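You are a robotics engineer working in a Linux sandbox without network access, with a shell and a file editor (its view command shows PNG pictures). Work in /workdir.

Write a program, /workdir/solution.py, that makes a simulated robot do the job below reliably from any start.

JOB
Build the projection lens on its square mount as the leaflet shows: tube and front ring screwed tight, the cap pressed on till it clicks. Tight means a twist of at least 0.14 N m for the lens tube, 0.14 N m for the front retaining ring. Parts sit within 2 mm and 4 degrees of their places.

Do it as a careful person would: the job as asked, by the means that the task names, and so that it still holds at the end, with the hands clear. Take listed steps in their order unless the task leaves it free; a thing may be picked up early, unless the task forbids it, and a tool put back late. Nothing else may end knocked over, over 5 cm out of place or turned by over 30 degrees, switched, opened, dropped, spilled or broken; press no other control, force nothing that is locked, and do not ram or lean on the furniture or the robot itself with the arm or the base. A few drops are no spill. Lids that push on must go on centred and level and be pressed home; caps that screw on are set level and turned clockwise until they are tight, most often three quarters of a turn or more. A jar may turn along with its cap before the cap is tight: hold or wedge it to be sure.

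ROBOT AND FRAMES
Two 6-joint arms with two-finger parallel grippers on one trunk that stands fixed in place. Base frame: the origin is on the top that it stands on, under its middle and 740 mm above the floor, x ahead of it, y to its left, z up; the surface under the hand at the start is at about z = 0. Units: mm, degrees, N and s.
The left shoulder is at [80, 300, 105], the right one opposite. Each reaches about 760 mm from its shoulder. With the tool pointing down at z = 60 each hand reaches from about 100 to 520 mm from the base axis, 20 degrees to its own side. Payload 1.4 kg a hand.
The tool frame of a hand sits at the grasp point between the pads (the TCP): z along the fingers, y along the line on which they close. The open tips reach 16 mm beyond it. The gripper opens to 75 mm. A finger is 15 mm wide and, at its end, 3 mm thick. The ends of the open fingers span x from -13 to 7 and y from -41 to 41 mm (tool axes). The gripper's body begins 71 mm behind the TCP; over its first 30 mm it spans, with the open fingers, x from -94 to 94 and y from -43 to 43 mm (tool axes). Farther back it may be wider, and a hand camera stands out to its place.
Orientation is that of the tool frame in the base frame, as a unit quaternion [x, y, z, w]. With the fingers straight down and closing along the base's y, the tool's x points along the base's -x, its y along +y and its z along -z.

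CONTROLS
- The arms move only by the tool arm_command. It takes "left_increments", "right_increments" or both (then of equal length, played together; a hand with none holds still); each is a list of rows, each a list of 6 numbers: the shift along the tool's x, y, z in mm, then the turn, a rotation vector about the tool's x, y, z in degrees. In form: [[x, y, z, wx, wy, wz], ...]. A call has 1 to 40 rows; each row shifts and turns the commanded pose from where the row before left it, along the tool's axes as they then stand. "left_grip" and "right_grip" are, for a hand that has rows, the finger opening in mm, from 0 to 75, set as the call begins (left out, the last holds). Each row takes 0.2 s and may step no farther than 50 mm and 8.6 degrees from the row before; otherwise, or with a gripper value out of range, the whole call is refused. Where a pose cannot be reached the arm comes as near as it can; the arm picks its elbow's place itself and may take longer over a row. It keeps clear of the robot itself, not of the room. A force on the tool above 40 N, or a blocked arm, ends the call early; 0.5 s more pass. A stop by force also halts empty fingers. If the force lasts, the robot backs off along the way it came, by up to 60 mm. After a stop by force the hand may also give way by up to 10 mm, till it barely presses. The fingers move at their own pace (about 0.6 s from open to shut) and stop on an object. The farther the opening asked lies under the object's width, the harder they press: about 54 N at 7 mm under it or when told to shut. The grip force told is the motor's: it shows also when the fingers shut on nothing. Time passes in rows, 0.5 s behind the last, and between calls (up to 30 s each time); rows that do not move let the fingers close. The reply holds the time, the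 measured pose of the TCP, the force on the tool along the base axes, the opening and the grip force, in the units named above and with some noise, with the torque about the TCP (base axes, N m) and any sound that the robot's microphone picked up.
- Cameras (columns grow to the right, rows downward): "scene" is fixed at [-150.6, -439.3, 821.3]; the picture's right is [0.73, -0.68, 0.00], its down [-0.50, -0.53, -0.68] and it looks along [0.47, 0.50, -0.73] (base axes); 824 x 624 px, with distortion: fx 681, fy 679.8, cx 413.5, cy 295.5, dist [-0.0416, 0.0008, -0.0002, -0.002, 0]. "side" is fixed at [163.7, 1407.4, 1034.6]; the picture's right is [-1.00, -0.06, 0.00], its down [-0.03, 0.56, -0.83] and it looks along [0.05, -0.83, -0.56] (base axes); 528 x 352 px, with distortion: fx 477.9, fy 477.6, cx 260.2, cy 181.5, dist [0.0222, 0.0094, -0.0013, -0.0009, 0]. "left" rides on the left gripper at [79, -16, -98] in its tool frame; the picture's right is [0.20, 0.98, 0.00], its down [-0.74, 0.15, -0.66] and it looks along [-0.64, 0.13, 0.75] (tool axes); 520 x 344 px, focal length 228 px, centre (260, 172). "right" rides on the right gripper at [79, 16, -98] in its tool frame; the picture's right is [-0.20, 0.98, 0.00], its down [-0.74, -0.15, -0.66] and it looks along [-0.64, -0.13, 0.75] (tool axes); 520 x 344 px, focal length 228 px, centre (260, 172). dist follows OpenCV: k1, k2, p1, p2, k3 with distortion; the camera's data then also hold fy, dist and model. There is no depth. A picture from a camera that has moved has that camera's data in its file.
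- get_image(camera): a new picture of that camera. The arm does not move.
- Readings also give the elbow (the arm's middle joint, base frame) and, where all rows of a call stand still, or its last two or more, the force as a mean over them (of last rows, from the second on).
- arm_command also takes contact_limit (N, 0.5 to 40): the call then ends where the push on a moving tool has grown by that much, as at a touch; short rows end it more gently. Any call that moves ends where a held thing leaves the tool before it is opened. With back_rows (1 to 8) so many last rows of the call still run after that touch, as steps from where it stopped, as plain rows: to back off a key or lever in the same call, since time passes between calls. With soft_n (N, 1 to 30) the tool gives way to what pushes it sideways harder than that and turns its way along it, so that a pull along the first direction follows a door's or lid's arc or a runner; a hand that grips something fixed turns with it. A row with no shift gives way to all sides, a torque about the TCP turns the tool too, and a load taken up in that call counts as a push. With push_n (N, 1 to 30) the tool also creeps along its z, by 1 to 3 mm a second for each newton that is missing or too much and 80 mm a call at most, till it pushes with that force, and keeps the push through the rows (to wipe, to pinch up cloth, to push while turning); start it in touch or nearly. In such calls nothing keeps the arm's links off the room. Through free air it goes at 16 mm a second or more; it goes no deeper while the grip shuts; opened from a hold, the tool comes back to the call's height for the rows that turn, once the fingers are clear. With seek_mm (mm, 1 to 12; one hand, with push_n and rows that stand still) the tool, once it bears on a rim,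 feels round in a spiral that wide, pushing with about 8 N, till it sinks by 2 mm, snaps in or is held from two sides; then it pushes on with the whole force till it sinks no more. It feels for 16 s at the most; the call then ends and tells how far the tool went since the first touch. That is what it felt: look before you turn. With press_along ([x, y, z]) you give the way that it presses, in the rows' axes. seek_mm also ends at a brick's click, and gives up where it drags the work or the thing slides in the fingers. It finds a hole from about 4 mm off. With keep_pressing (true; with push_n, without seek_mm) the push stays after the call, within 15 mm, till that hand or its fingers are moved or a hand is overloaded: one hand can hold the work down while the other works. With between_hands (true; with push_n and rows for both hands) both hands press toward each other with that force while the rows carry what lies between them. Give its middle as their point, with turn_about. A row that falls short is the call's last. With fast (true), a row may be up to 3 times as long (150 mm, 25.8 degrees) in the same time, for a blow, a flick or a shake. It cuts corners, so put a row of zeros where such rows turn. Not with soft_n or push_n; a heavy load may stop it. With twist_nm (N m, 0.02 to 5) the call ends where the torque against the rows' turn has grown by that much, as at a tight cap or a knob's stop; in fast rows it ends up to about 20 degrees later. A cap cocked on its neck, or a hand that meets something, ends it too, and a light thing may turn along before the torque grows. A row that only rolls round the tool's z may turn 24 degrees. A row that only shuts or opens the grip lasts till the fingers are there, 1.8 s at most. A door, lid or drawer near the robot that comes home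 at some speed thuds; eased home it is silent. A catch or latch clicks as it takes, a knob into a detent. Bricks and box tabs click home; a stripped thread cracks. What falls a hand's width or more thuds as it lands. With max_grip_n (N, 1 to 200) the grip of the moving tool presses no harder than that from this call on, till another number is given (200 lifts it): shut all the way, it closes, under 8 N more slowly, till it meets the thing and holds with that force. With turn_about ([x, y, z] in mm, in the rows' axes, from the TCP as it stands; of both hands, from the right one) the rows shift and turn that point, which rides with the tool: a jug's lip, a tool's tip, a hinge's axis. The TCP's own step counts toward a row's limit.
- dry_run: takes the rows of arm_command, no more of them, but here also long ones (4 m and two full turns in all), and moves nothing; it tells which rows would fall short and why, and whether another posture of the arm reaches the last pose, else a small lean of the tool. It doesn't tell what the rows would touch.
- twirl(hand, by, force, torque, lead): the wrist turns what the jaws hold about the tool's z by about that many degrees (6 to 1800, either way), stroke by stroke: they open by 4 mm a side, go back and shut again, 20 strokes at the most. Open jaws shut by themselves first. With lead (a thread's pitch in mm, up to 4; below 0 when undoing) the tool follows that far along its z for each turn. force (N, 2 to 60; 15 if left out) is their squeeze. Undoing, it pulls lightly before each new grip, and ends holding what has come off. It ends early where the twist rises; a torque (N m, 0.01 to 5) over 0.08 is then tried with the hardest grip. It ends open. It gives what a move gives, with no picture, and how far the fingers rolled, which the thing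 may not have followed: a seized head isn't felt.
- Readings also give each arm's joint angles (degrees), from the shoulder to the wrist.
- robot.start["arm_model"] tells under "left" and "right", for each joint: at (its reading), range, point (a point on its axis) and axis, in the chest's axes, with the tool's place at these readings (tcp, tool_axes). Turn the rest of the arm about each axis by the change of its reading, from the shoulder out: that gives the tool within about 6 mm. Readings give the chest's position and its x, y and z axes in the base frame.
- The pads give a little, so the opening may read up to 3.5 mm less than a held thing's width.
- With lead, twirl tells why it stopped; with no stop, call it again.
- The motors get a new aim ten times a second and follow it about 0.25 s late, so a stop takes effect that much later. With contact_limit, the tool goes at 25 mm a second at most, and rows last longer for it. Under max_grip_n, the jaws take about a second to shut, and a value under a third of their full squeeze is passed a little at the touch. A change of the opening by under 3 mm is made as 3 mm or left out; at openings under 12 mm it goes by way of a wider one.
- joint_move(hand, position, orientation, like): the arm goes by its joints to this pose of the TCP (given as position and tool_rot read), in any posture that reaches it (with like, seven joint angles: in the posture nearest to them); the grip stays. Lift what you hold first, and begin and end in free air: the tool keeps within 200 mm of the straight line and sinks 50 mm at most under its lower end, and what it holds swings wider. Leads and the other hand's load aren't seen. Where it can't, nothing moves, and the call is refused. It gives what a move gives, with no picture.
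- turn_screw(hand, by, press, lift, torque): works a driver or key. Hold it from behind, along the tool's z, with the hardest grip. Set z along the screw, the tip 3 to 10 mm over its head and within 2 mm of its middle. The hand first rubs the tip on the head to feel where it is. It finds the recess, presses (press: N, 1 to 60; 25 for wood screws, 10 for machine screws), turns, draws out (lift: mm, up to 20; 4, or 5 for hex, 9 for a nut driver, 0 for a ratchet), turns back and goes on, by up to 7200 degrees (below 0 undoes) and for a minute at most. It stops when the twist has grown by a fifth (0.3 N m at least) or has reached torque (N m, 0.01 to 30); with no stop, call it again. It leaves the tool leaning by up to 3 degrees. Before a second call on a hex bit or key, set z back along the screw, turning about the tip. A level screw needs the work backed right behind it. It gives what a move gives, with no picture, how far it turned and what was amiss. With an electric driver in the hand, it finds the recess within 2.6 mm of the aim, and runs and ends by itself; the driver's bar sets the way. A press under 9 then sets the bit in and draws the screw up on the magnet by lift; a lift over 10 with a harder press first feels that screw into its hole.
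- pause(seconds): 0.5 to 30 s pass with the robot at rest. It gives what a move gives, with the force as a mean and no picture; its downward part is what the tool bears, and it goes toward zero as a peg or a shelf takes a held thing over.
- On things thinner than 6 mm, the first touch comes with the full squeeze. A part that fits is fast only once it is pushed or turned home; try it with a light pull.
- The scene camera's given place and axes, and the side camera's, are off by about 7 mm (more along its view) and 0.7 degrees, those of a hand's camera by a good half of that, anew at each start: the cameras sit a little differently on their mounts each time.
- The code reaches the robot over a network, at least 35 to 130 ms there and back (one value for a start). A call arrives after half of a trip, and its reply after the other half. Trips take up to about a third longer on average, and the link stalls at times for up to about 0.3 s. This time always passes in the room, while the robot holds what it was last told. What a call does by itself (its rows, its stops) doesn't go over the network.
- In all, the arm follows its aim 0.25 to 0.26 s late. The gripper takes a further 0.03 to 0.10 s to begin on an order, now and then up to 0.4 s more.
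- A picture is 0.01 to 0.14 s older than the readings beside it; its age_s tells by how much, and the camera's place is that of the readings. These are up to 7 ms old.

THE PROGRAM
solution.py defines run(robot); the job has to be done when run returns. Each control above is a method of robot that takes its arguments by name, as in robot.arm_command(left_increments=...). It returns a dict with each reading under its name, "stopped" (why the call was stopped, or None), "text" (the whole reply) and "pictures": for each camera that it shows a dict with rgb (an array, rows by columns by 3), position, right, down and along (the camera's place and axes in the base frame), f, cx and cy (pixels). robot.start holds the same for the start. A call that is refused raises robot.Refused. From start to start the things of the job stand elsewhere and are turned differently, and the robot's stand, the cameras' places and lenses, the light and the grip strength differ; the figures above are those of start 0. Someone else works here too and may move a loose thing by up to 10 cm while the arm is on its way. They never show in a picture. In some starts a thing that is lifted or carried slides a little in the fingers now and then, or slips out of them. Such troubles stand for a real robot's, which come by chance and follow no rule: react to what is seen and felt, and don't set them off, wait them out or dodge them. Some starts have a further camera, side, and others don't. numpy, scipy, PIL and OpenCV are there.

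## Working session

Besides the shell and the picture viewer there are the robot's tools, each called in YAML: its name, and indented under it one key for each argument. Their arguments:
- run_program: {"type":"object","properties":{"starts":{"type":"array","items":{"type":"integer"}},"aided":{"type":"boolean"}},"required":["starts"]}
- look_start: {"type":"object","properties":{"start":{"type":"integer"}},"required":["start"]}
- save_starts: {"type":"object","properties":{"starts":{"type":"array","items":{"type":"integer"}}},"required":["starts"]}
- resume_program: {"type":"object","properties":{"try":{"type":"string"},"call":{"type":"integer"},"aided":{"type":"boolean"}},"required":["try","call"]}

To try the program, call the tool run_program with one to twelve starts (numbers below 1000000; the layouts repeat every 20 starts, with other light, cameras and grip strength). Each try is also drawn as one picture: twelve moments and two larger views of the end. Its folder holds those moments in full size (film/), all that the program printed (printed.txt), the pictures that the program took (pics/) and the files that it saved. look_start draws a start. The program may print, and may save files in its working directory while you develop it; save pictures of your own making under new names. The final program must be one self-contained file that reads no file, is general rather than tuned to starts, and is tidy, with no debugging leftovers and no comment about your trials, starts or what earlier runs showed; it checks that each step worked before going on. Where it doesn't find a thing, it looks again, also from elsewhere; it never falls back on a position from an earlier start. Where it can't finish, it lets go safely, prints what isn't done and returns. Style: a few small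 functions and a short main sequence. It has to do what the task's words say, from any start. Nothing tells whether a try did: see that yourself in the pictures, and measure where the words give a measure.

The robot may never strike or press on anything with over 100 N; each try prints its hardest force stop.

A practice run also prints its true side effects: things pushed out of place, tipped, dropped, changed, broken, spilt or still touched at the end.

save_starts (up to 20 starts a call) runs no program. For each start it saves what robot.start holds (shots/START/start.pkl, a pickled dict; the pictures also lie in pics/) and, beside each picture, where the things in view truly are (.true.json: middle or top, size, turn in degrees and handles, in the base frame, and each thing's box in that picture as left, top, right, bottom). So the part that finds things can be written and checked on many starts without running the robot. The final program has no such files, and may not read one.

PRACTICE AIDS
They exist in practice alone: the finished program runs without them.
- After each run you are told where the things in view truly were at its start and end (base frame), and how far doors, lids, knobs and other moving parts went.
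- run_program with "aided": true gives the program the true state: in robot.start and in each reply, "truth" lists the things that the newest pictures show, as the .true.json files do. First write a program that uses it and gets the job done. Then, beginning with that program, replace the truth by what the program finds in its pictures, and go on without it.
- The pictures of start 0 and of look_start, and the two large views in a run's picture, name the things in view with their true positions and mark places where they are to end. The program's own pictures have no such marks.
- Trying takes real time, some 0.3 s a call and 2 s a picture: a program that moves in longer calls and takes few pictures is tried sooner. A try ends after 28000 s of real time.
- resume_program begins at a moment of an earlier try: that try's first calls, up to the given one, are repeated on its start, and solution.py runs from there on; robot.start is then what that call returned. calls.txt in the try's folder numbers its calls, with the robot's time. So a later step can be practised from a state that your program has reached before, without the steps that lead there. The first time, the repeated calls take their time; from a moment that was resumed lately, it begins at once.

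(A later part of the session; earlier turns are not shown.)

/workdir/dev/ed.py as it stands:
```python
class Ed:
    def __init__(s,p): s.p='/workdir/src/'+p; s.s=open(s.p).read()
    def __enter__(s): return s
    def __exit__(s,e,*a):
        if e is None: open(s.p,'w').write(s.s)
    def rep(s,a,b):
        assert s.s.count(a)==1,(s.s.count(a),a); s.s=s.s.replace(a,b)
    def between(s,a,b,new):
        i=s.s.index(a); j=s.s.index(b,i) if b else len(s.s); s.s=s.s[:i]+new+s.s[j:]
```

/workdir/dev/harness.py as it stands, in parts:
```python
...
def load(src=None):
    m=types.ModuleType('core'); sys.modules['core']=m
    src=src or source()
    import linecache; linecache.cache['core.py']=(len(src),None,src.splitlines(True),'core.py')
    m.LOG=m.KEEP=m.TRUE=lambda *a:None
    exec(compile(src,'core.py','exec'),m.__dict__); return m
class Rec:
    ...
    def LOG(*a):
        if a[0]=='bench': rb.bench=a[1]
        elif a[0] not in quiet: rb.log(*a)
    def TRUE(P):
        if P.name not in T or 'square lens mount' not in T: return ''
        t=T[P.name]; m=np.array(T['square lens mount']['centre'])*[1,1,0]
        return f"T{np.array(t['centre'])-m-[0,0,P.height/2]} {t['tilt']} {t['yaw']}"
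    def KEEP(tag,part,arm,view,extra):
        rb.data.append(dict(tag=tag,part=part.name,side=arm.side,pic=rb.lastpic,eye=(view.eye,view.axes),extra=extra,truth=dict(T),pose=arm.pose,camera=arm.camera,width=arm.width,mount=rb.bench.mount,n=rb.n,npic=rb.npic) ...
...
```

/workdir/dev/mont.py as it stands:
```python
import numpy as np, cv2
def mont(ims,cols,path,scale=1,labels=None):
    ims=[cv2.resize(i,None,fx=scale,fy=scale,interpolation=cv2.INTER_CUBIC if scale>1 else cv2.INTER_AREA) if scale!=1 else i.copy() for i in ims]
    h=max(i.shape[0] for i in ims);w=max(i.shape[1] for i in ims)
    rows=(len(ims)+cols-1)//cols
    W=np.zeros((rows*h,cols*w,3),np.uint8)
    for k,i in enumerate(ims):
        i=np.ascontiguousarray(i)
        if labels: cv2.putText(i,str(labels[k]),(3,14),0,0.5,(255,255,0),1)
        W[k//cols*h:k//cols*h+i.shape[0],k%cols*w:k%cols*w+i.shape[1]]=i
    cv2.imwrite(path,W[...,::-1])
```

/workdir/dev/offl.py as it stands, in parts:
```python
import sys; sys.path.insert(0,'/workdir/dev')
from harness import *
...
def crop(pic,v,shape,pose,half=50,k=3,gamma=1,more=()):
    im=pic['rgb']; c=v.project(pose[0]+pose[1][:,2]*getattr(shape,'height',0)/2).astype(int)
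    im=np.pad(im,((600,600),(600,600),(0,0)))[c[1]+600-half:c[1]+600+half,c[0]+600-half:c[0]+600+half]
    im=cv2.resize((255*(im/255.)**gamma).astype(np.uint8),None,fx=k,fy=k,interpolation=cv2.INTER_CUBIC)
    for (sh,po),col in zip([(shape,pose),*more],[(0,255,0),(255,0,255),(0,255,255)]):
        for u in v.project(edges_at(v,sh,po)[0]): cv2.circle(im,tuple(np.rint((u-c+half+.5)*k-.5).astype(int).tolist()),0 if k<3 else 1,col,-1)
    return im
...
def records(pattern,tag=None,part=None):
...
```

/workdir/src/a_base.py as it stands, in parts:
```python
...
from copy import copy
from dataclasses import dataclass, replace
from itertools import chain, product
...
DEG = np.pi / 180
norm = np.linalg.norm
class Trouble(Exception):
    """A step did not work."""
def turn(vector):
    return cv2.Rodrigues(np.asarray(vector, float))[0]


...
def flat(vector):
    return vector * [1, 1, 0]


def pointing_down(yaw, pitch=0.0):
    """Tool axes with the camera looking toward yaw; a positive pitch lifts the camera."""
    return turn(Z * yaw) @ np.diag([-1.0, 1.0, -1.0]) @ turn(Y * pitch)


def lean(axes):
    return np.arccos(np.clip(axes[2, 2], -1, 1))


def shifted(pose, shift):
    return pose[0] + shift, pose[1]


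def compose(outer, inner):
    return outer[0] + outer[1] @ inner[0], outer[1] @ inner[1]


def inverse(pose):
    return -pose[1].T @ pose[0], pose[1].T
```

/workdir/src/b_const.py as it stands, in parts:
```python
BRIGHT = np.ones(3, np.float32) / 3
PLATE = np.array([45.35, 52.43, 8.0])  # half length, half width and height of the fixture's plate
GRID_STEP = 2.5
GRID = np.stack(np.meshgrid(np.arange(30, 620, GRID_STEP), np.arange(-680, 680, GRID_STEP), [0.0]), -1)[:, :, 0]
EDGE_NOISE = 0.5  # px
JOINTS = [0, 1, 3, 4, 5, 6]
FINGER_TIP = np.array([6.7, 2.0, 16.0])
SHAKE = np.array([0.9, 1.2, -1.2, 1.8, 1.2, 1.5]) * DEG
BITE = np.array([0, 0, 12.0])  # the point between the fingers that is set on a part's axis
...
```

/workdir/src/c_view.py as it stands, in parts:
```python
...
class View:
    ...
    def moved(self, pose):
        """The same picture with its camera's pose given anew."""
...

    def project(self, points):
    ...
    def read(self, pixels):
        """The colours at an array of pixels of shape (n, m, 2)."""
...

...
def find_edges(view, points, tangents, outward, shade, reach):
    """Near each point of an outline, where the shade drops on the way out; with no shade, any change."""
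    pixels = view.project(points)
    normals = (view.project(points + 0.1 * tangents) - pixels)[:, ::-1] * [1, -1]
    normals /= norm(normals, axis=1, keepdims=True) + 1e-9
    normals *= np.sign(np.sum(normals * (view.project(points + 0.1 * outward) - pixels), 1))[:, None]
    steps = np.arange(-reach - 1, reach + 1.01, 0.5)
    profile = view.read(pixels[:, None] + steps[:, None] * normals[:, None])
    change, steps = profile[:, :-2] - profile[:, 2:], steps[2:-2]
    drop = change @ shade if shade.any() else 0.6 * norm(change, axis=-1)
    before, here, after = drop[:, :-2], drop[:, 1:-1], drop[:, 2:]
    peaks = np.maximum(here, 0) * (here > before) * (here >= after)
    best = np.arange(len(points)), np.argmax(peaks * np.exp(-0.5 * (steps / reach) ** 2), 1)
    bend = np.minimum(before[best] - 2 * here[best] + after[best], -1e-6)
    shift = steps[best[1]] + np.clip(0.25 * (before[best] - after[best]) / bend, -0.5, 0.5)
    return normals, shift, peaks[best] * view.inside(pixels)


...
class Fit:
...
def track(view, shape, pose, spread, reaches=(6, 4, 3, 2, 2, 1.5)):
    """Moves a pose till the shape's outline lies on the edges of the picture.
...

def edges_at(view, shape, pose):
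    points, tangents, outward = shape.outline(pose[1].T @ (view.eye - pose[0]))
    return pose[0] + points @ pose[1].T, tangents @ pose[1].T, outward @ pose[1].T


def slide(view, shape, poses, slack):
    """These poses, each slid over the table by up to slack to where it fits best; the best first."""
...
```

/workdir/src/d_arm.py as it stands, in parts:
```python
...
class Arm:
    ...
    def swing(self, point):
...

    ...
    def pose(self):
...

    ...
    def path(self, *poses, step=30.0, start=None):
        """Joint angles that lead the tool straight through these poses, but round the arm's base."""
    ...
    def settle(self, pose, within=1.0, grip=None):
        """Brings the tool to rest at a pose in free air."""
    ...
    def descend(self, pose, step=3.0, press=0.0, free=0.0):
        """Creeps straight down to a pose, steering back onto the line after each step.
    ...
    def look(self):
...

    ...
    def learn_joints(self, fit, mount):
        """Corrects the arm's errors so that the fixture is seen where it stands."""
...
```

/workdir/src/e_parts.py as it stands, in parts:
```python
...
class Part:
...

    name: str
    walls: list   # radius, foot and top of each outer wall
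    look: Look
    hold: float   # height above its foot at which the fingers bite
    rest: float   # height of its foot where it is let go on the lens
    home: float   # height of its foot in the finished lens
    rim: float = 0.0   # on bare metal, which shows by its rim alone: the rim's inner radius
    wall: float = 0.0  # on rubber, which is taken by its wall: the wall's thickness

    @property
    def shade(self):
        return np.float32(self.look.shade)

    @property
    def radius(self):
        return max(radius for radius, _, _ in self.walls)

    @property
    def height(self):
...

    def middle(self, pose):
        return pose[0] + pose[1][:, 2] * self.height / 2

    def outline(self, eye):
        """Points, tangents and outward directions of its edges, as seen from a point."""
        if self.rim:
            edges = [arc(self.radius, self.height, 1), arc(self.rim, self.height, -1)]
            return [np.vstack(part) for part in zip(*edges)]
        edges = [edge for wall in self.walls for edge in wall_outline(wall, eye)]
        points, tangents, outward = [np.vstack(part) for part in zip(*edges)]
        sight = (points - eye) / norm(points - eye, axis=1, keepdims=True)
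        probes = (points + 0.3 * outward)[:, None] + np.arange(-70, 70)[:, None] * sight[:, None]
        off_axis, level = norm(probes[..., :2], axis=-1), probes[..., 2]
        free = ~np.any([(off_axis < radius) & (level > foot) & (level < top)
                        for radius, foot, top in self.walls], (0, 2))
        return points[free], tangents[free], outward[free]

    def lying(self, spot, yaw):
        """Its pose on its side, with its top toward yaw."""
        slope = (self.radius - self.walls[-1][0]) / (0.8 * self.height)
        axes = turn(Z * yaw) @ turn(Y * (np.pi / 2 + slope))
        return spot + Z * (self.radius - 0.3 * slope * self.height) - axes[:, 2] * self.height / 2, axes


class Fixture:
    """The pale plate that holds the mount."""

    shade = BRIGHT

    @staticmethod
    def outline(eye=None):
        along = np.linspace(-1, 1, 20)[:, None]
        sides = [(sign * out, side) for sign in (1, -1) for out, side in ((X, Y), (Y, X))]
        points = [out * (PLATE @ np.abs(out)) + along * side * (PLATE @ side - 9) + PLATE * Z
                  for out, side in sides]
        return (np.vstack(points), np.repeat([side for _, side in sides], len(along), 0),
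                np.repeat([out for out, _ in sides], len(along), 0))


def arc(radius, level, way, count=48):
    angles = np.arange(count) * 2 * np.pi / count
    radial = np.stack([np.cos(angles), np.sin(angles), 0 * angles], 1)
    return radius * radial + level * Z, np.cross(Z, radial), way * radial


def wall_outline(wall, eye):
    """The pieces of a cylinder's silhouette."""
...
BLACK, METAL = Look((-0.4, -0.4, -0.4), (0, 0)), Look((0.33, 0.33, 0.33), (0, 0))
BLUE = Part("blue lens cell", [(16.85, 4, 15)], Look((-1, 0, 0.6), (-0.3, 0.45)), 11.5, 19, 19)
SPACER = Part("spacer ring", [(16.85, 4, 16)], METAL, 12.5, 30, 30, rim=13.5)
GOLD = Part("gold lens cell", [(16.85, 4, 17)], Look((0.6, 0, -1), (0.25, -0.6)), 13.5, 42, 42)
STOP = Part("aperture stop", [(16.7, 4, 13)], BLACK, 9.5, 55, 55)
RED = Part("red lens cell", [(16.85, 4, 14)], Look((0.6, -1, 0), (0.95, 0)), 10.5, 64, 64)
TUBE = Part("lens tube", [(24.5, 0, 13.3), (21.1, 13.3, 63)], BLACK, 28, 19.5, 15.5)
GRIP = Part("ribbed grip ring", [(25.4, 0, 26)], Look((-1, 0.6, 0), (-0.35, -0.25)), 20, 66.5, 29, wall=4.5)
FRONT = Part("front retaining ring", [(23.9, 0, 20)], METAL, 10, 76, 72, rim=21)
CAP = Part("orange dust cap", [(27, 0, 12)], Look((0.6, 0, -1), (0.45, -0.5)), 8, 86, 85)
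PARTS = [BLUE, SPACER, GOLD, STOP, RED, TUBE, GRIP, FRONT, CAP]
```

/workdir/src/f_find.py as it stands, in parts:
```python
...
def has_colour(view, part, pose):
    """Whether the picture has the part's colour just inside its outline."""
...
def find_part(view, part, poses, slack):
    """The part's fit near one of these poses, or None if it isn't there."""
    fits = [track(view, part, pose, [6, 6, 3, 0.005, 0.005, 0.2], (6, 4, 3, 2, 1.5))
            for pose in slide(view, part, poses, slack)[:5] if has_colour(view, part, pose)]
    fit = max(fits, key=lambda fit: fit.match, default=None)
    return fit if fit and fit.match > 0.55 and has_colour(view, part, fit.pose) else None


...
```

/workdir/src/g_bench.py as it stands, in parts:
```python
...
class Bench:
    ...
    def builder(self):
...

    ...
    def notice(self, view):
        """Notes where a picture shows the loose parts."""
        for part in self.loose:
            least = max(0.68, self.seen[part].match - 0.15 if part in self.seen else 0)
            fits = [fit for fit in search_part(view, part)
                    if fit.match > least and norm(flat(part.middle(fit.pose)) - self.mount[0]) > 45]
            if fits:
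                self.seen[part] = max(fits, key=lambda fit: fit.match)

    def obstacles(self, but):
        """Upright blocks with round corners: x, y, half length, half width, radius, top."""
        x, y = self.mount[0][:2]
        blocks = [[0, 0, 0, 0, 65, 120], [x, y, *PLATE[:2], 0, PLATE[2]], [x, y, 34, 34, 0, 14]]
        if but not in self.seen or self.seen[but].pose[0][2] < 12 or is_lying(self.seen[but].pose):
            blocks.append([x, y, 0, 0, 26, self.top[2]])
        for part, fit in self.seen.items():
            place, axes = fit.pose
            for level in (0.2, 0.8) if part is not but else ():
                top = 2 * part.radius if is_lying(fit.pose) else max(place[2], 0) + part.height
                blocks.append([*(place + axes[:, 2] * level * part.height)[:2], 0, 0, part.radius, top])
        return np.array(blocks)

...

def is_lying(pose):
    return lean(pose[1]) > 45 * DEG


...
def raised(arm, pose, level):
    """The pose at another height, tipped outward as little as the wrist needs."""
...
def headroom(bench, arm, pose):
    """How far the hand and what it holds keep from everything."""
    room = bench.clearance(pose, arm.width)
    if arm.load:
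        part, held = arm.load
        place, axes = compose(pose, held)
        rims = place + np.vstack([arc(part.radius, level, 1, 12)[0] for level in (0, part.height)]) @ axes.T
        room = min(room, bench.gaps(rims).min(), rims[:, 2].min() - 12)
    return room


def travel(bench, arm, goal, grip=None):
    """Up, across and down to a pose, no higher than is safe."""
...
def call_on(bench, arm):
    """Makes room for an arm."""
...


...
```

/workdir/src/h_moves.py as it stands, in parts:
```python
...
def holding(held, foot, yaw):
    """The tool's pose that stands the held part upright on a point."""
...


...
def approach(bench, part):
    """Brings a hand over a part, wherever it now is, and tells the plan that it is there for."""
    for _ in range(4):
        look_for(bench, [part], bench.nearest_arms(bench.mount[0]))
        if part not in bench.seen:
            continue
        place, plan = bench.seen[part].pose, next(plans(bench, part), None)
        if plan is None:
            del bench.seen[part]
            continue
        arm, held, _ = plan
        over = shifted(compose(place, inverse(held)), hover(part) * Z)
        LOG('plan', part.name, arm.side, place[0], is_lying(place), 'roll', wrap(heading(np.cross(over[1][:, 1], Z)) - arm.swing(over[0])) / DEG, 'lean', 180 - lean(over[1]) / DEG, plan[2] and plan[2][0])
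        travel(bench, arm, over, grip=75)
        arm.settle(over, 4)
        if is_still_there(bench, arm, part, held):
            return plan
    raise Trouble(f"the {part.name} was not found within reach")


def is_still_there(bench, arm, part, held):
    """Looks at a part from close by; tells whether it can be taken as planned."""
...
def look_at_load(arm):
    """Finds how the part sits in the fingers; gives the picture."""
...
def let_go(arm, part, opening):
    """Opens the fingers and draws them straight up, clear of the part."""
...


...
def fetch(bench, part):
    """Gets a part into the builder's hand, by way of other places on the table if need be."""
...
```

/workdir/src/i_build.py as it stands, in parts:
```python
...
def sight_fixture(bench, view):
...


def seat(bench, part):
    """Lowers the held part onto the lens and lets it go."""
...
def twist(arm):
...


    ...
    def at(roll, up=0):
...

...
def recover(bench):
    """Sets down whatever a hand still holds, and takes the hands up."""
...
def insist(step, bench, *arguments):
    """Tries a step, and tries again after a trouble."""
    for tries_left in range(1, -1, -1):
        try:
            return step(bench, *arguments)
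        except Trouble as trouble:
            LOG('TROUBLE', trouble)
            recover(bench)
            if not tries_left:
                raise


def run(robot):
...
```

```bash
cd /workdir && cat > /tmp/e.py <<'E'
import sys; sys.path.insert(0,'/workdir/dev')
from ed import Ed
with Ed('e_parts.py') as e:
    e.rep('''    wall: float = 0.0 ''','''    bore: tuple = ()   # radius and height of an opening that shows dark
    wall: float = 0.0 ''')
    e.rep('''        return points[free], tangents[free], outward[free]
''','''        edges = [(points[free], tangents[free], outward[free])] + ([arc(*self.bore, -1)] if self.bore else [])
        return [np.vstack(part) for part in zip(*edges)]
''')
    e.rep("30, 30, rim=13.5)","30, 30, rim=13.5, bore=(10.8, 12))")
E
python3 /tmp/e.py; cat > /tmp/m.py <<'E'
import sys; sys.path.insert(0,'/workdir/dev')
from offl import *
ims=[];lab=[]
for P in PARTS:
    for k,d in enumerate(records('02[2-4]_*','after',P)):
        v=d['view']; S=P.aloft
        lv=P.rest if abs(d['foot'][2]-P.rest)<abs(d['foot'][2]-P.home) else P.home
        fits=[]
        for t in [0*X]+[turn(Z*a*DEG)@X*12*DEG for a in range(0,360,60)]:
            R=turn(t); mid=Z*(lv+P.height/2+norm(t)*12)
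            guess=compose(d['extra'],(mid-R[:,2]*P.height/2,R))
            fits.append(track(v,S,guess,[3,3,1,.15,.15,.001],(4,3,2,2,1.5)))
        def s(f):
            a=compose(inverse(d['extra']),f.pose); return f"{f.match:.2f} {P.middle(a)-Z*(lv+P.height/2)} {lean(a[1])/DEG:4.1f}"
        f=max(fits,key=lambda f:f.match)
        print(P.name[:6],d['run'],d['foot'],d['tilt'],'|',s(fits[0]),'| best',s(f))
        if P in(SPACER,GRIP) or d['tilt']>5: ims.append(crop(d['pic'],v,S,f.pose,60,3))
mont(ims,5,'/tmp/m.png',0.8)
E
python3 /tmp/m.py
```

```text
blue l 023/0 [ 0.   0.  19.5] 0 | 0.98 [ 0.45 -0.09 -0.53]  2.3 | best 0.98 [ 0.45 -0.09 -0.53]  2.3
blue l 024/13 [ 0.  -1.  19.5] 0 | 0.96 [ 0.04 -0.65  0.38]  0.7 | best 0.98 [-0.44 -0.84  1.39]  2.4
blue l 024/2 [ 3.   2.  21.5] 17 | 0.41 [0.5  0.45 0.22]  3.0 | best 0.81 [2.7  1.46 3.95] 11.1
blue l 024/5 [-1.   0.  19.5] 0 | 0.96 [-0.13 -0.   -0.75]  1.6 | best 0.96 [-0.13 -0.   -0.75]  1.6
spacer 023/0 [ 0.  1. 30.] 0 | 0.76 [-0.46  1.05  0.31]  0.5 | best 0.76 [-1.11  1.47  1.57]  1.3
spacer 024/13 [ 1.  0. 30.] 0 | 0.92 [ 0.67 -0.57  1.18]  0.6 | best 0.92 [ 0.67 -0.57  1.18]  0.6
spacer 024/2 [ 0.  0. 32.] 12 | 0.77 [0.96 0.19 0.96] 11.9 | best 0.84 [ 0.32 -0.58  2.63] 12.3
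spacer 024/5 [ 0. -1. 30.] 0 | 0.83 [-0.2  -1.09  0.66]  1.5 | best 0.86 [-1.02 -1.38  2.26]  3.3
gold l 023/0 [-1.   1.  42.5] 0 | 0.95 [-0.01  1.03 -0.88]  2.5 | best 0.95 [-0.01  1.03 -0.88]  2.5
gold l 024/13 [ 1.   1.  42.5] 0 | 0.93 [0.45 0.59 0.93]  0.4 | best 0.98 [-0.04  0.15  2.17]  1.7
gold l 024/2 [ 4.  -1.  44.5] 13 | 0.42 [ 1.35 -0.72  0.3 ]  4.6 | best 0.83 [ 3.44 -0.46  3.63]  3.0
gold l 024/5 [ 0.  -1.  42.5] 0 | 0.96 [ 0.14 -1.4  -0.15]  1.5 | best 0.98 [-0.42 -1.55  0.98]  3.1
apertu 023/0 [ 0.   2.  55.5] 0 | 0.90 [ 0.46  1.59 -0.21]  1.6 | best 0.92 [-0.39  1.98  1.18]  3.4
apertu 024/13 [ 1.   1.  55.5] 0 | 0.90 [0.7  0.81 1.31]  4.8 | best 0.92 [-0.24  0.46  3.08]  1.1
apertu 024/2 [ 1.   0.  57.5] 10 | 0.56 [ 1.63 -0.33 -0.18]  5.4 | best 0.88 [ 0.97 -0.77  4.3 ]  2.6
apertu 024/5 [-1.  -1.  55.5] 0 | 0.96 [-0.31 -1.05  0.09]  1.1 | best 0.96 [-0.88 -1.26  1.25]  2.3
red le 023/0 [ 0.  2. 64.] 0 | 0.93 [ 0.59  1.64 -0.32]  0.9 | best 0.93 [ 0.59  1.64 -0.32]  0.9
red le 024/13 [ 0.  1. 64.] 0 | 0.88 [0.6  0.91 0.34]  1.1 | best 0.88 [0.6  0.91 0.34]  1.1
red le 024/2 [ 3. -1. 67.] 15 | 0.55 [ 0.54 -0.98 -0.13]  5.3 | best 0.79 [ 3.95 -0.28  3.33]  4.8
red le 024/5 [-1. -1. 64.] 0 | 0.83 [-0.26 -1.55 -0.16]  3.6 | best 0.83 [-0.26 -1.55 -0.16]  3.6
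lens t 024/13 [ 0.   0.  19.5] 0 | 0.94 [ 0.55  0.04 -0.16]  0.2 | best 0.94 [ 0.55  0.04 -0.16]  0.2
lens t 024/13 [ 0.   0.  15.5] 0 | 0.96 [ 0.4  -0.09 -0.58]  0.9 | best 0.96 [ 0.4  -0.09 -0.58]  0.9
lens t 024/5 [ 0.   0.  19.5] 0 | 0.95 [ 0.93  0.39 -1.65]  0.6 | best 0.95 [ 0.93  0.39 -1.65]  0.6
lens t 024/5 [ 0.   0.  15.5] 0 | 0.93 [ 1.2   0.23 -1.96]  0.6 | best 0.93 [ 1.2   0.23 -1.96]  0.6
ribbed 024/13 [ 0.  0. 29.] 0 | 0.53 [-0.83 -1.18 -0.55]  2.1 | best 0.57 [-0.45 -0.88  1.62]  2.5
ribbed 024/5 [ 0.  0. 29.] 0 | 0.52 [-1.25  0.08 -0.38]  5.6 | best 0.59 [-2.01  0.05  1.57] 13.1
front  024/13 [ 0.  0. 76.] 0 | 0.64 [-0.29 -1.26  0.34]  8.2 | best 0.74 [-1.14 -1.42  2.95]  2.1
front  024/13 [ 0.  0. 72.] 0 | 0.70 [-0.76 -0.81  1.48]  1.0 | best 0.85 [-1.08 -0.93  2.56]  4.8
front  024/5 [ 0.  0. 76.] 0 | 0.66 [ 0.31 -0.32  0.28]  7.0 | best 0.75 [-0.44 -0.89  2.62]  2.7
front  024/5 [ 0.  0. 72.] 0 | 0.86 [-0.68 -0.72  1.2 ]  2.4 | best 0.88 [-0.94 -0.77  2.31]  2.5
orange 024/13 [ 0.  0. 86.] 0 | 1.00 [-0.63 -0.64  1.56]  0.6 | best 1.00 [-1.03 -0.82  2.4 ]  1.0
orange 024/13 [ 0.  0. 85.] 0 | 0.98 [-0.87 -0.59  1.53]  0.5 | best 0.98 [-0.87 -0.59  1.53]  0.5
orange 024/5 [ 0.  0. 86.] 0 | 0.98 [-0.32 -0.99  0.89]  1.0 | best 0.98 [-0.32 -0.99  0.89]  1.0
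orange 024/5 [ 0.  0. 85.] 0 | 0.95 [-0.41 -0.61  1.14]  1.2 | best 0.97 [-0.69 -0.7   1.69]  1.9
```

View /tmp/m.png

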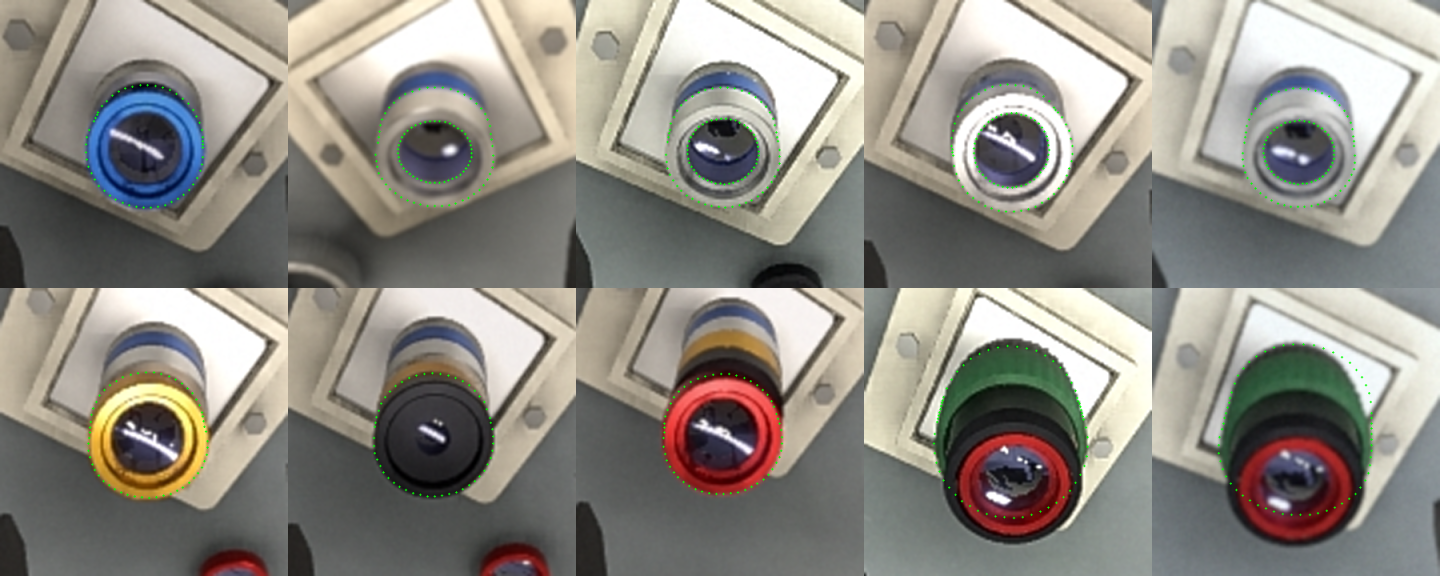

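```bash
cd /workdir && cat > /tmp/m.py <<'E'
import sys; sys.path.insert(0,'/workdir/dev')
from offl import *
for P in (BLUE,SPACER,GOLD,STOP,RED,FRONT):
  out=[]
  for tag in ('after','pick'):
    for d in records('02[2-4]_*',tag,P):
        if d['run']=='024/2': continue
        v=d['view']; S=P.aloft if tag=='after' else P
        if tag=='after':
            lv=P.rest if abs(d['foot'][2]-P.rest)<abs(d['foot'][2]-P.home) else P.home
            f=track(v,S,compose(d['extra'],(lv*Z,np.eye(3))),[3,3,.5,.003,.003,.001])
        else: f=find_part(v,P,[d['extra']],15)
        if f is None: continue
        best=[]
        for r in np.arange(3,15,.1) if P is not FRONT else np.arange(10,19,.1):
            for l in np.arange(0,P.height+.1,.25):
                p,_,o=arc(r,l,-1,36); p=f.pose[0]+p@f.pose[1].T
                a,b=(v.read(v.project(p+w*o)[None])[0] for w in (-.5,.5))
                sh=P.shade if P not in(STOP,) else -P.shade
                best.append((np.clip((a-b)@sh,-20,40).mean(),r,l))
        out.append(max(best)); 
  print(P.name,np.round(out,1).tolist())
E
python3 /tmp/m.py
```

```text
blue lens cell [[20.9, 10.8, 9.2], [30.5, 10.7, 9.8], [28.6, 10.8, 9.5], [19.5, 8.9, 6.5], [18.1, 10.8, 9.0], [18.5, 10.9, 9.2], [23.4, 9.1, 5.2], [20.3, 10.8, 9.5]]
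spacer ring [[24.5, 13.6, 16.0], [38.8, 11.2, 11.5], [34.6, 13.8, 16.0], [31.3, 10.6, 12.8], [18.6, 13.6, 16.0], [15.0, 13.5, 16.0], [12.1, 10.7, 12.5], [13.0, 10.7, 12.2], [10.5, 10.6, 12.5], [30.7, 13.7, 15.8], [30.8, 11.0, 11.2]]
gold lens cell [[28.3, 10.9, 11.8], [32.0, 10.8, 11.8], [34.7, 11.2, 11.2], [28.6, 10.6, 11.5], [22.5, 9.9, 13.0], [12.2, 10.7, 11.0], [21.6, 10.9, 11.8]]
aperture stop [[16.3, 14.9, 0.0], [13.3, 4.9, 9.0], [15.0, 14.9, 0.0], [10.8, 14.9, 0.0], [11.1, 13.7, 13.0], [10.1, 13.9, 12.8]]
red lens cell [[19.3, 9.2, 5.2], [24.4, 10.9, 9.0], [22.8, 10.7, 9.2], [20.8, 10.7, 8.8], [27.6, 10.7, 8.5], [24.4, 10.8, 8.5], [30.0, 10.6, 8.2], [19.3, 11.0, 8.5], [22.9, 11.0, 8.5]]
front retaining ring [[19.8, 12.4, 9.8], [18.7, 14.4, 5.5], [19.0, 14.2, 6.0], [17.7, 14.2, 5.2], [26.7, 12.4, 8.2], [19.9, 14.6, 3.5]]
```

```bash
cd /workdir && cat > /tmp/e.py <<'E'
import sys; sys.path.insert(0,'/workdir/dev')
from ed import Ed
with Ed('a_base.py') as e:
    e.rep('from dataclasses import dataclass, replace','from dataclasses import dataclass')
with Ed('e_parts.py') as e:
    e.between('''    @property
    def aloft''','''    def middle(self''','')
    e.between('''    def outline(self, eye):
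        """Points''','''        points, tangents, outward = [np.vstack(part)''','''    def outline(self, eye):
        """Points, tangents and outward directions of its edges, as seen from a point."""
        if self.rim:
            return joined([arc(self.radius, self.height, 1), arc(self.rim, self.height, -1)])
        return self.silhouette(eye)

    def silhouette(self, eye):
''')
    e.rep("points, tangents, outward = [np.vstack(part) for part in zip(*edges)]","points, tangents, outward = joined([edge for wall in self.walls for edge in wall_outline(wall, eye)])")
    e.between('''        edges = [(points[free]''','''
    def lying''','''        return points[free], tangents[free], outward[free]
''')
    e.rep('''class Fixture:''','''class CloseUp:
    """A part as it shows from near by: with its opening, and bare metal against any backdrop."""

    def __init__(self, part):
        self.part, self.shade = part, part.shade * (not part.rim)

    def outline(self, eye):
        openings = [arc(BORE, self.part.bore, -1)] if self.part.bore else []
        return joined([self.part.silhouette(eye), *openings])


class Fixture:''')
    e.rep('''def arc(radius''','''def joined(edges):
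    return [np.vstack(column) for column in zip(*edges)]


def arc(radius''')
    e.rep("    bore: tuple = ()   # radius and height of an opening that shows dark\n","    bore: float = 0.0  # height of the edge of its dark opening\n")
    e.rep("rim=13.5, bore=(10.8, 12))","rim=13.5, bore=12)")
    e.rep("11.5, 19, 19)","11.5, 19, 19, bore=9.4)")
    e.rep("13.5, 42, 42)","13.5, 42, 42, bore=11.6)")
    e.rep("10.5, 64, 64)","10.5, 64, 64, bore=8.6)")
with Ed('b_const.py') as e:
    e.rep("GRID_STEP = 2.5\n","BORE = 10.8  # radius of the opening in a cell\nGRID_STEP = 2.5\n")
E
python3 /tmp/e.py; cat > /tmp/m.py <<'E'
import sys; sys.path.insert(0,'/workdir/dev')
from offl import *
for P in PARTS:
    for k,d in enumerate(records('02[2-4]_*','after',P)):
        v=d['view']; S=CloseUp(P)
        lv=P.rest if abs(d['foot'][2]-P.rest)<abs(d['foot'][2]-P.home) else P.home
        fits=[]
        for t in [0*X]+[turn(Z*a*DEG)@X*12*DEG for a in range(0,360,60)]:
            R=turn(t); mid=Z*(lv+P.height/2+norm(t)*12)
            guess=compose(d['extra'],(mid-R[:,2]*P.height/2,R))
            fits.append(track(v,S,guess,[3,3,1,.15,.15,.001],(4,3,2,2,1.5)))
        def s(f):
            a=compose(inverse(d['extra']),f.pose); return f"{f.match:.2f} {P.middle(a)-Z*(lv+P.height/2)} {lean(a[1])/DEG:4.1f}"
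        f=max(fits,key=lambda f:f.match)
        g=track(v,S,compose(d['extra'],(lv*Z,np.eye(3))),[3,3,.7,.005,.005,.001])
        if P.bore or P is STOP: print(P.name[:6],d['run'],d['foot'],d['tilt'],'| fixed',s(g),'| best',s(f))
E
python3 /tmp/m.py
```

```text
blue l 023/0 [ 0.   0.  19.5] 0 | fixed 0.90 [ 0.8  -0.33 -0.9 ]  0.1 | best 0.93 [-0.77  0.75  1.24]  4.0
blue l 024/13 [ 0.  -1.  19.5] 0 | fixed 0.91 [ 0.04 -0.65  0.31]  0.0 | best 0.96 [-0.59 -1.    1.82]  3.9
blue l 024/2 [ 3.   2.  21.5] 17 | fixed 0.55 [4.61 2.25 1.04]  0.0 | best 0.87 [3.83 1.83 2.89]  8.2
blue l 024/5 [-1.   0.  19.5] 0 | fixed 0.94 [-0.15 -0.   -0.55]  0.0 | best 0.94 [-0.98 -0.3   1.11]  3.1
spacer 023/0 [ 0.  1. 30.] 0 | fixed 0.75 [-0.38  0.99  0.16]  0.0 | best 0.76 [-1.11  1.47  1.57]  1.3
spacer 024/13 [ 1.  0. 30.] 0 | fixed 0.92 [ 0.78 -0.5   0.86]  0.0 | best 0.92 [ 0.67 -0.57  1.18]  0.6
spacer 024/2 [ 0.  0. 32.] 12 | fixed 0.51 [0.41 0.12 0.61]  0.0 | best 0.84 [ 0.32 -0.58  2.63] 12.3
spacer 024/5 [ 0. -1. 30.] 0 | fixed 0.82 [-0.05 -1.07  0.37]  0.0 | best 0.86 [-1.02 -1.38  2.26]  3.3
gold l 023/0 [-1.   1.  42.5] 0 | fixed 0.94 [-0.01  1.01 -0.82]  0.0 | best 0.94 [-0.    0.93 -0.92]  1.2
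gold l 024/13 [ 1.   1.  42.5] 0 | fixed 0.90 [0.67 0.75 0.52]  0.0 | best 0.96 [0.05 0.27 1.94]  1.8
gold l 024/2 [ 4.  -1.  44.5] 13 | fixed 0.35 [ 2.31 -0.18  0.26]  0.0 | best 0.57 [ 2.63 -0.79  4.13] 13.9
gold l 024/5 [ 0.  -1.  42.5] 0 | fixed 0.93 [ 0.15 -1.45 -0.13]  0.0 | best 0.97 [-0.48 -1.69  1.06]  1.8
apertu 023/0 [ 0.   2.  55.5] 0 | fixed 0.92 [ 0.55  1.49 -0.42]  0.1 | best 0.92 [-0.39  1.98  1.18]  3.4
apertu 024/13 [ 1.   1.  55.5] 0 | fixed 0.76 [0.88 1.02 1.13]  0.0 | best 0.92 [-0.24  0.46  3.08]  1.1
apertu 024/2 [ 1.   0.  57.5] 10 | fixed 0.69 [4.09 0.64 0.35]  0.0 | best 0.88 [ 0.97 -0.77  4.3 ]  2.6
apertu 024/5 [-1.  -1.  55.5] 0 | fixed 0.94 [-0.34 -1.1   0.14]  0.0 | best 0.96 [-0.88 -1.26  1.25]  2.3
red le 023/0 [ 0.  2. 64.] 0 | fixed 0.75 [ 0.56  1.59 -0.2 ]  0.0 | best 0.73 [-0.41  2.07  1.49]  3.2
red le 024/13 [ 0.  1. 64.] 0 | fixed 0.74 [0.85 1.08 0.05]  0.0 | best 0.77 [0.59 0.99 0.51]  1.8
red le 024/2 [ 3. -1. 67.] 15 | fixed 0.27 [ 2.87 -0.26  0.31]  0.0 | best 0.78 [ 4.73 -0.2   2.52] 12.1
red le 024/5 [-1. -1. 64.] 0 | fixed 0.77 [-0.08 -1.41 -0.24]  0.0 | best 0.79 [-0.96 -1.75  1.47]  2.0
```

```bash
cd /workdir && cat > /tmp/e.py <<'E'
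import sys; sys.path.insert(0,'/workdir/dev')
from ed import Ed
with Ed('c_view.py') as e:
    e.rep('''def edges_at(''','''def best(fits):
    return max(fits, key=lambda fit: fit.match, default=None)


def edges_at(''')
    e.rep("best = np.arange(len(points)), np.argmax","at = np.arange(len(points)), np.argmax")
    e.rep("bend = np.minimum(before[best] - 2 * here[best] + after[best], -1e-6)","bend = np.minimum(before[at] - 2 * here[at] + after[at], -1e-6)")
    e.rep("steps[best[1]] + np.clip(0.25 * (before[best] - after[best]) / bend","steps[at[1]] + np.clip(0.25 * (before[at] - after[at]) / bend")
    e.rep("peaks[best] * view","peaks[at] * view")
with Ed('e_parts.py') as e:
    e.rep('''    def middle(self, pose):''','''    def tipped(self, pose, tip, level):
        """A pose of it, turned about the point of its axis at this height."""
        axes = turn(tip) @ pose[1]
        return pose[0] + level * (pose[1][:, 2] - axes[:, 2]), axes

    def middle(self, pose):''')
with Ed('f_find.py') as e:
    e.between('''    fits = [track(view, part, pose, [6, 6, 3''','''    return fit if fit and''','''    fit = best(track(view, part, pose, [6, 6, 3, 0.005, 0.005, 0.2], (6, 4, 3, 2, 1.5))
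               for pose in slide(view, part, poses, slack)[:5] if has_colour(view, part, pose))
''')
with Ed('g_bench.py') as e:
    e.rep("self.seen[part] = max(fits, key=lambda fit: fit.match)","self.seen[part] = best(fits)")
    e.rep("self.seen[but].pose[0][2] < 12 or is_lying(self.seen[but].pose):","not is_on_lens(self.seen[but].pose):")
    e.rep('''def is_lying(pose):''','''def is_on_lens(pose):
    return pose[0][2] > 14 and not is_lying(pose)


def is_lying(pose):''')
with Ed('h_moves.py') as e:
    e.rep("if is_still_there(bench, arm, part, held):","if is_on_lens(place) or is_still_there(bench, arm, part, held):")
    e.between('''    part, held = arm.load
    view = arm.look()''','''    LOG('  held\'''','''    part, held = arm.load
    if abs(arm.width - part.thickness) > 3.5:
        raise Trouble(f"the {part.name} has left the fingers")
    view = arm.look()
    KEEP('held', part, arm, view, held)
    near, spread = view.moved(arm.camera), [3, 0.4, 1.5, 0.005, 0.03, 0.001]
    fit = track(near, CloseUp(part), held, spread)
    slid = best(track(near, CloseUp(part), part.tipped(shifted(held, x * X + z * Z), tip * Y, part.hold), spread)
                for x, z, tip in product((0, -6, 6), (0, 5, -4), (0, -0.15, 0.15, -0.3, 0.3)))
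    if slid.match > fit.match + 0.12:
        LOG('  SLID', fit.match)
        fit = slid
''')
with Ed('i_build.py') as e:
    e.between('''    over = holding(arm.load[1], bench.mount[0] + (bench.top[2] + 18)''','''def twist(arm)''','''    over = holding(arm.load[1], bench.mount[0] + (bench.top[2] + 18) * Z, yaw)
    travel(bench, arm, over)
    arm.settle(over, 3)
    arm.learn_joints(sight_fixture(bench, look_at_load(arm)), bench.mount)
    for _ in range(3):
        arm.settle(holding(arm.load[1], bench.mount[0] + (bench.top[2] + 10) * Z, yaw), 1.5)
        fit = sight_fixture(bench, look_at_load(arm))
        LOG('  plate', fit.match, fit.pose[0] - bench.mount[0], 'seen', compose(inverse(fit.pose), compose(arm.pose, arm.load[1]))[0], 'yaw', (yaw - arm.swing(bench.mount[0])) / DEG)
        goal = holding(arm.load[1], fit.pose[0] + fit.pose[1] @ (0.6 * flat(bench.top) + part.rest * Z), yaw)
        height = arm.descend(goal, press=7, free=4.5)
        LOG('  height', height, arm.pose[0] - goal[0])
        KEEP('down', part, arm, arm.look(), goal)
        LOG('  down', TRUE(part))
        if height < 7:
            return let_go(arm, part, part.thickness + 12)
        arm.go(holding(arm.load[1], bench.mount[0] + (bench.top[2] + 10) * Z, yaw), step=10)
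    raise Trouble(f"the {part.name} does not go down")


def look_at_lens(bench, part):
    """A picture of the lens from over the part that belongs on top, with its pose in the fixture's frame."""
    arm = bench.builder
    bench.top[2] = max(bench.top[2], min(part.rest + part.height, 82.5 if part is GRIP else 99))
    call_on(bench, arm)
    facing = bench.mount[0], pointing_down(arm.swing(bench.mount[0]))
    travel(bench, arm, raised(arm, facing, bench.top[2] + 42), grip=75)
    view = arm.look()
    fixture = sight_fixture(bench, view).pose
    KEEP('after', part, arm, view, fixture)
    return view.moved(compose(inverse(fixture), (view.eye, view.axes)))


def leaning_fit(view, part, level):
    """The best fit of a part that may be perched on the lens, leaning any way."""
    tips = [0 * X] + [turn(Z * way * DEG) @ X * 0.2 for way in range(0, 360, 60)]
    poses = [part.tipped(((level + 12 * norm(tip)) * Z, np.eye(3)), tip, part.height / 2) for tip in tips]
    return best(track(view, CloseUp(part), pose, [3, 3, 1, 0.15, 0.15, 0.001], (4, 3, 2, 2, 1.5)) for pose in poses)


def sits_right(bench, view, part, level):
    """Whether a part stands level on the lens with its foot at this height."""
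    fit = track(view, CloseUp(part), (flat(bench.top) + level * Z, np.eye(3)), [3, 3, 0.7, 0.005, 0.005, 0.001])
    leaning = leaning_fit(view, part, level)
    LOG('  after', part.name, fit.match, fit.pose[0] - level * Z, leaning.match, lean(leaning.pose[1]) / DEG, has_colour(view, part, fit.pose), TRUE(part))
    if fit.match < (0.35 if part is GRIP else 0.55) or norm(fit.pose[0] - level * Z) > 3.3:
        return False
    if lean(leaning.pose[1]) > 7 * DEG and leaning.match > fit.match + 0.15:
        return False
    bench.top[:2] = np.clip(fit.pose[0][:2], -2, 2) if part in CELLS else 0
    return True


def take_stock(bench):
    """Looks how far the lens is built, and whether the next part is perched on it."""
    view = look_at_lens(bench, bench.loose[0])
    while True:
        part = bench.loose[0]
        if part not in bench.seen and sits_right(bench, view, part, part.home if part is GRIP else part.rest):
            bench.loose.pop(0)
            break
        fit = leaning_fit(view, part, part.rest)
        LOG('  NOT SEATED', part.name, fit.match, has_colour(view, part, fit.pose))
        if part not in bench.seen and fit.match > 0.55 and has_colour(view, part, fit.pose):
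            bench.seen[part] = Fit((bench.mount[0] + part.middle(fit.pose) - part.height / 2 * Z, np.eye(3)), None, 0)
            break
        if not bench.built or bench.built[-1] not in CELLS:
            break
        bench.loose.insert(0, bench.built[-1])
    bench.top[2] = max([23] + [part.home + part.height for part in bench.built])


''')
    e.between('def add(bench','def run(robot)','''def insist(step, bench, *arguments):
    """Tries a step, and tries again after a trouble."""
    for tries_left in range(3, -1, -1):
        try:
            return step(bench, *arguments)
        except Trouble as trouble:
            LOG('TROUBLE', trouble)
            recover(bench)
            if not tries_left:
                raise


def add(bench, part):
    """Builds the lens up to this part, making good whatever goes wrong on the way."""
    for _ in range(10):
        try:
            fetch(bench, bench.loose[0])
            seat(bench, bench.loose[0])
        except Trouble as trouble:
            LOG('TROUBLE', trouble)
            KEEP('trouble', bench.loose[0], bench.builder, bench.builder.look(), None)
            LOG('   ', TRUE(bench.loose[0]))
            recover(bench)
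        insist(take_stock, bench)
        if part in bench.built:
            return
    raise Trouble(f"the {bench.loose[0].name} could not be put on")


''')
    e.between('''        insist(add, bench, part)''','''    recover(bench)
'''[:0] or None,'''        add(bench, part)
        if part in (TUBE, FRONT):
            insist(screw_tight, bench, part)
            sits_right(bench, look_at_lens(bench, part), part, part.home)
    insist(press_home, bench, CAP)
    sits_right(bench, look_at_lens(bench, CAP), CAP, CAP.home)
    recover(bench)
''')
    e.rep('''        KEEP('stroke', part, arm, arm.look(), None)
        LOG('   ', TRUE(part))
''','')
with Ed('e_parts.py') as e:
    e.rep("PARTS = [BLUE, SPACER, GOLD, STOP, RED, TUBE, GRIP, FRONT, CAP]","CELLS = [BLUE, SPACER, GOLD, STOP, RED]\nPARTS = [*CELLS, TUBE, GRIP, FRONT, CAP]")
with Ed('g_bench.py') as e:
    e.rep('''    def nearest_arms(''','''    @property
    def built(self):
        return [part for part in PARTS if part not in self.loose]

    def nearest_arms(''')
E
python3 /tmp/e.py; grep -n "top\[2\]" src/*.py | cut -c1-170; python3 -c "
import sys; sys.path.insert(0,'dev')
from harness import *
load()"; python3 -m pyflakes --version
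```

```text
src/g_bench.py:39:            blocks.append([x, y, 0, 0, 26, self.top[2]])
src/h_moves.py:47:        if arm.joints_for(holding(held, bench.mount[0] + (bench.top[2] + 18) * Z, yaw), 4) is not None:
src/i_build.py:16:    over = holding(arm.load[1], bench.mount[0] + (bench.top[2] + 18) * Z, yaw)
src/i_build.py:21:        arm.settle(holding(arm.load[1], bench.mount[0] + (bench.top[2] + 10) * Z, yaw), 1.5)
src/i_build.py:31:        arm.go(holding(arm.load[1], bench.mount[0] + (bench.top[2] + 10) * Z, yaw), step=10)
src/i_build.py:38:    bench.top[2] = max(bench.top[2], min(part.rest + part.height, 82.5 if part is GRIP else 99))
src/i_build.py:41:    travel(bench, arm, raised(arm, facing, bench.top[2] + 42), grip=75)
src/i_build.py:84:    bench.top[2] = max([23] + [part.home + part.height for part in bench.built])
python3.13: No module named pyflakes
```

```bash
cd /workdir && sed -i 's/min(part.rest + part.height, 82.5 if part is GRIP else 99))/part.rest + part.height)/' src/i_build.py && sed -n 30,45p src/i_build.py && cat > dev/sum.sh <<'E'
#!/bin/bash
# one line per event worth a look
for d in /workdir/runs/$1_*; do echo "== $(basename $d) $(tail -1 $d/log.txt | cut -c1-60)"; grep -e TROUBLE -e SLID -e 'NOT SEATED' -e gone -e STOPPED -e Error -e 'Trouble' -e '^\[.*\]     T' $d/log.txt | grep -v 'torque grew' | cut -c1-${2:-170}; done
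E
chmod +x dev/sum.sh
```

```text
            return let_go(arm, part, part.thickness + 12)
        arm.go(holding(arm.load[1], bench.mount[0] + (bench.top[2] + 10) * Z, yaw), step=10)
    raise Trouble(f"the {part.name} does not go down")


def look_at_lens(bench, part):
    """A picture of the lens from over the part that belongs on top, with its pose in the fixture's frame."""
    arm = bench.builder
    bench.top[2] = max(bench.top[2], part.rest + part.height)
    call_on(bench, arm)
    facing = bench.mount[0], pointing_down(arm.swing(bench.mount[0]))
    travel(bench, arm, raised(arm, facing, bench.top[2] + 42), grip=75)
    view = arm.look()
    fixture = sight_fixture(bench, view).pose
    KEEP('after', part, arm, view, fixture)
    return view.moved(compose(inverse(fixture), (view.eye, view.axes)))
```

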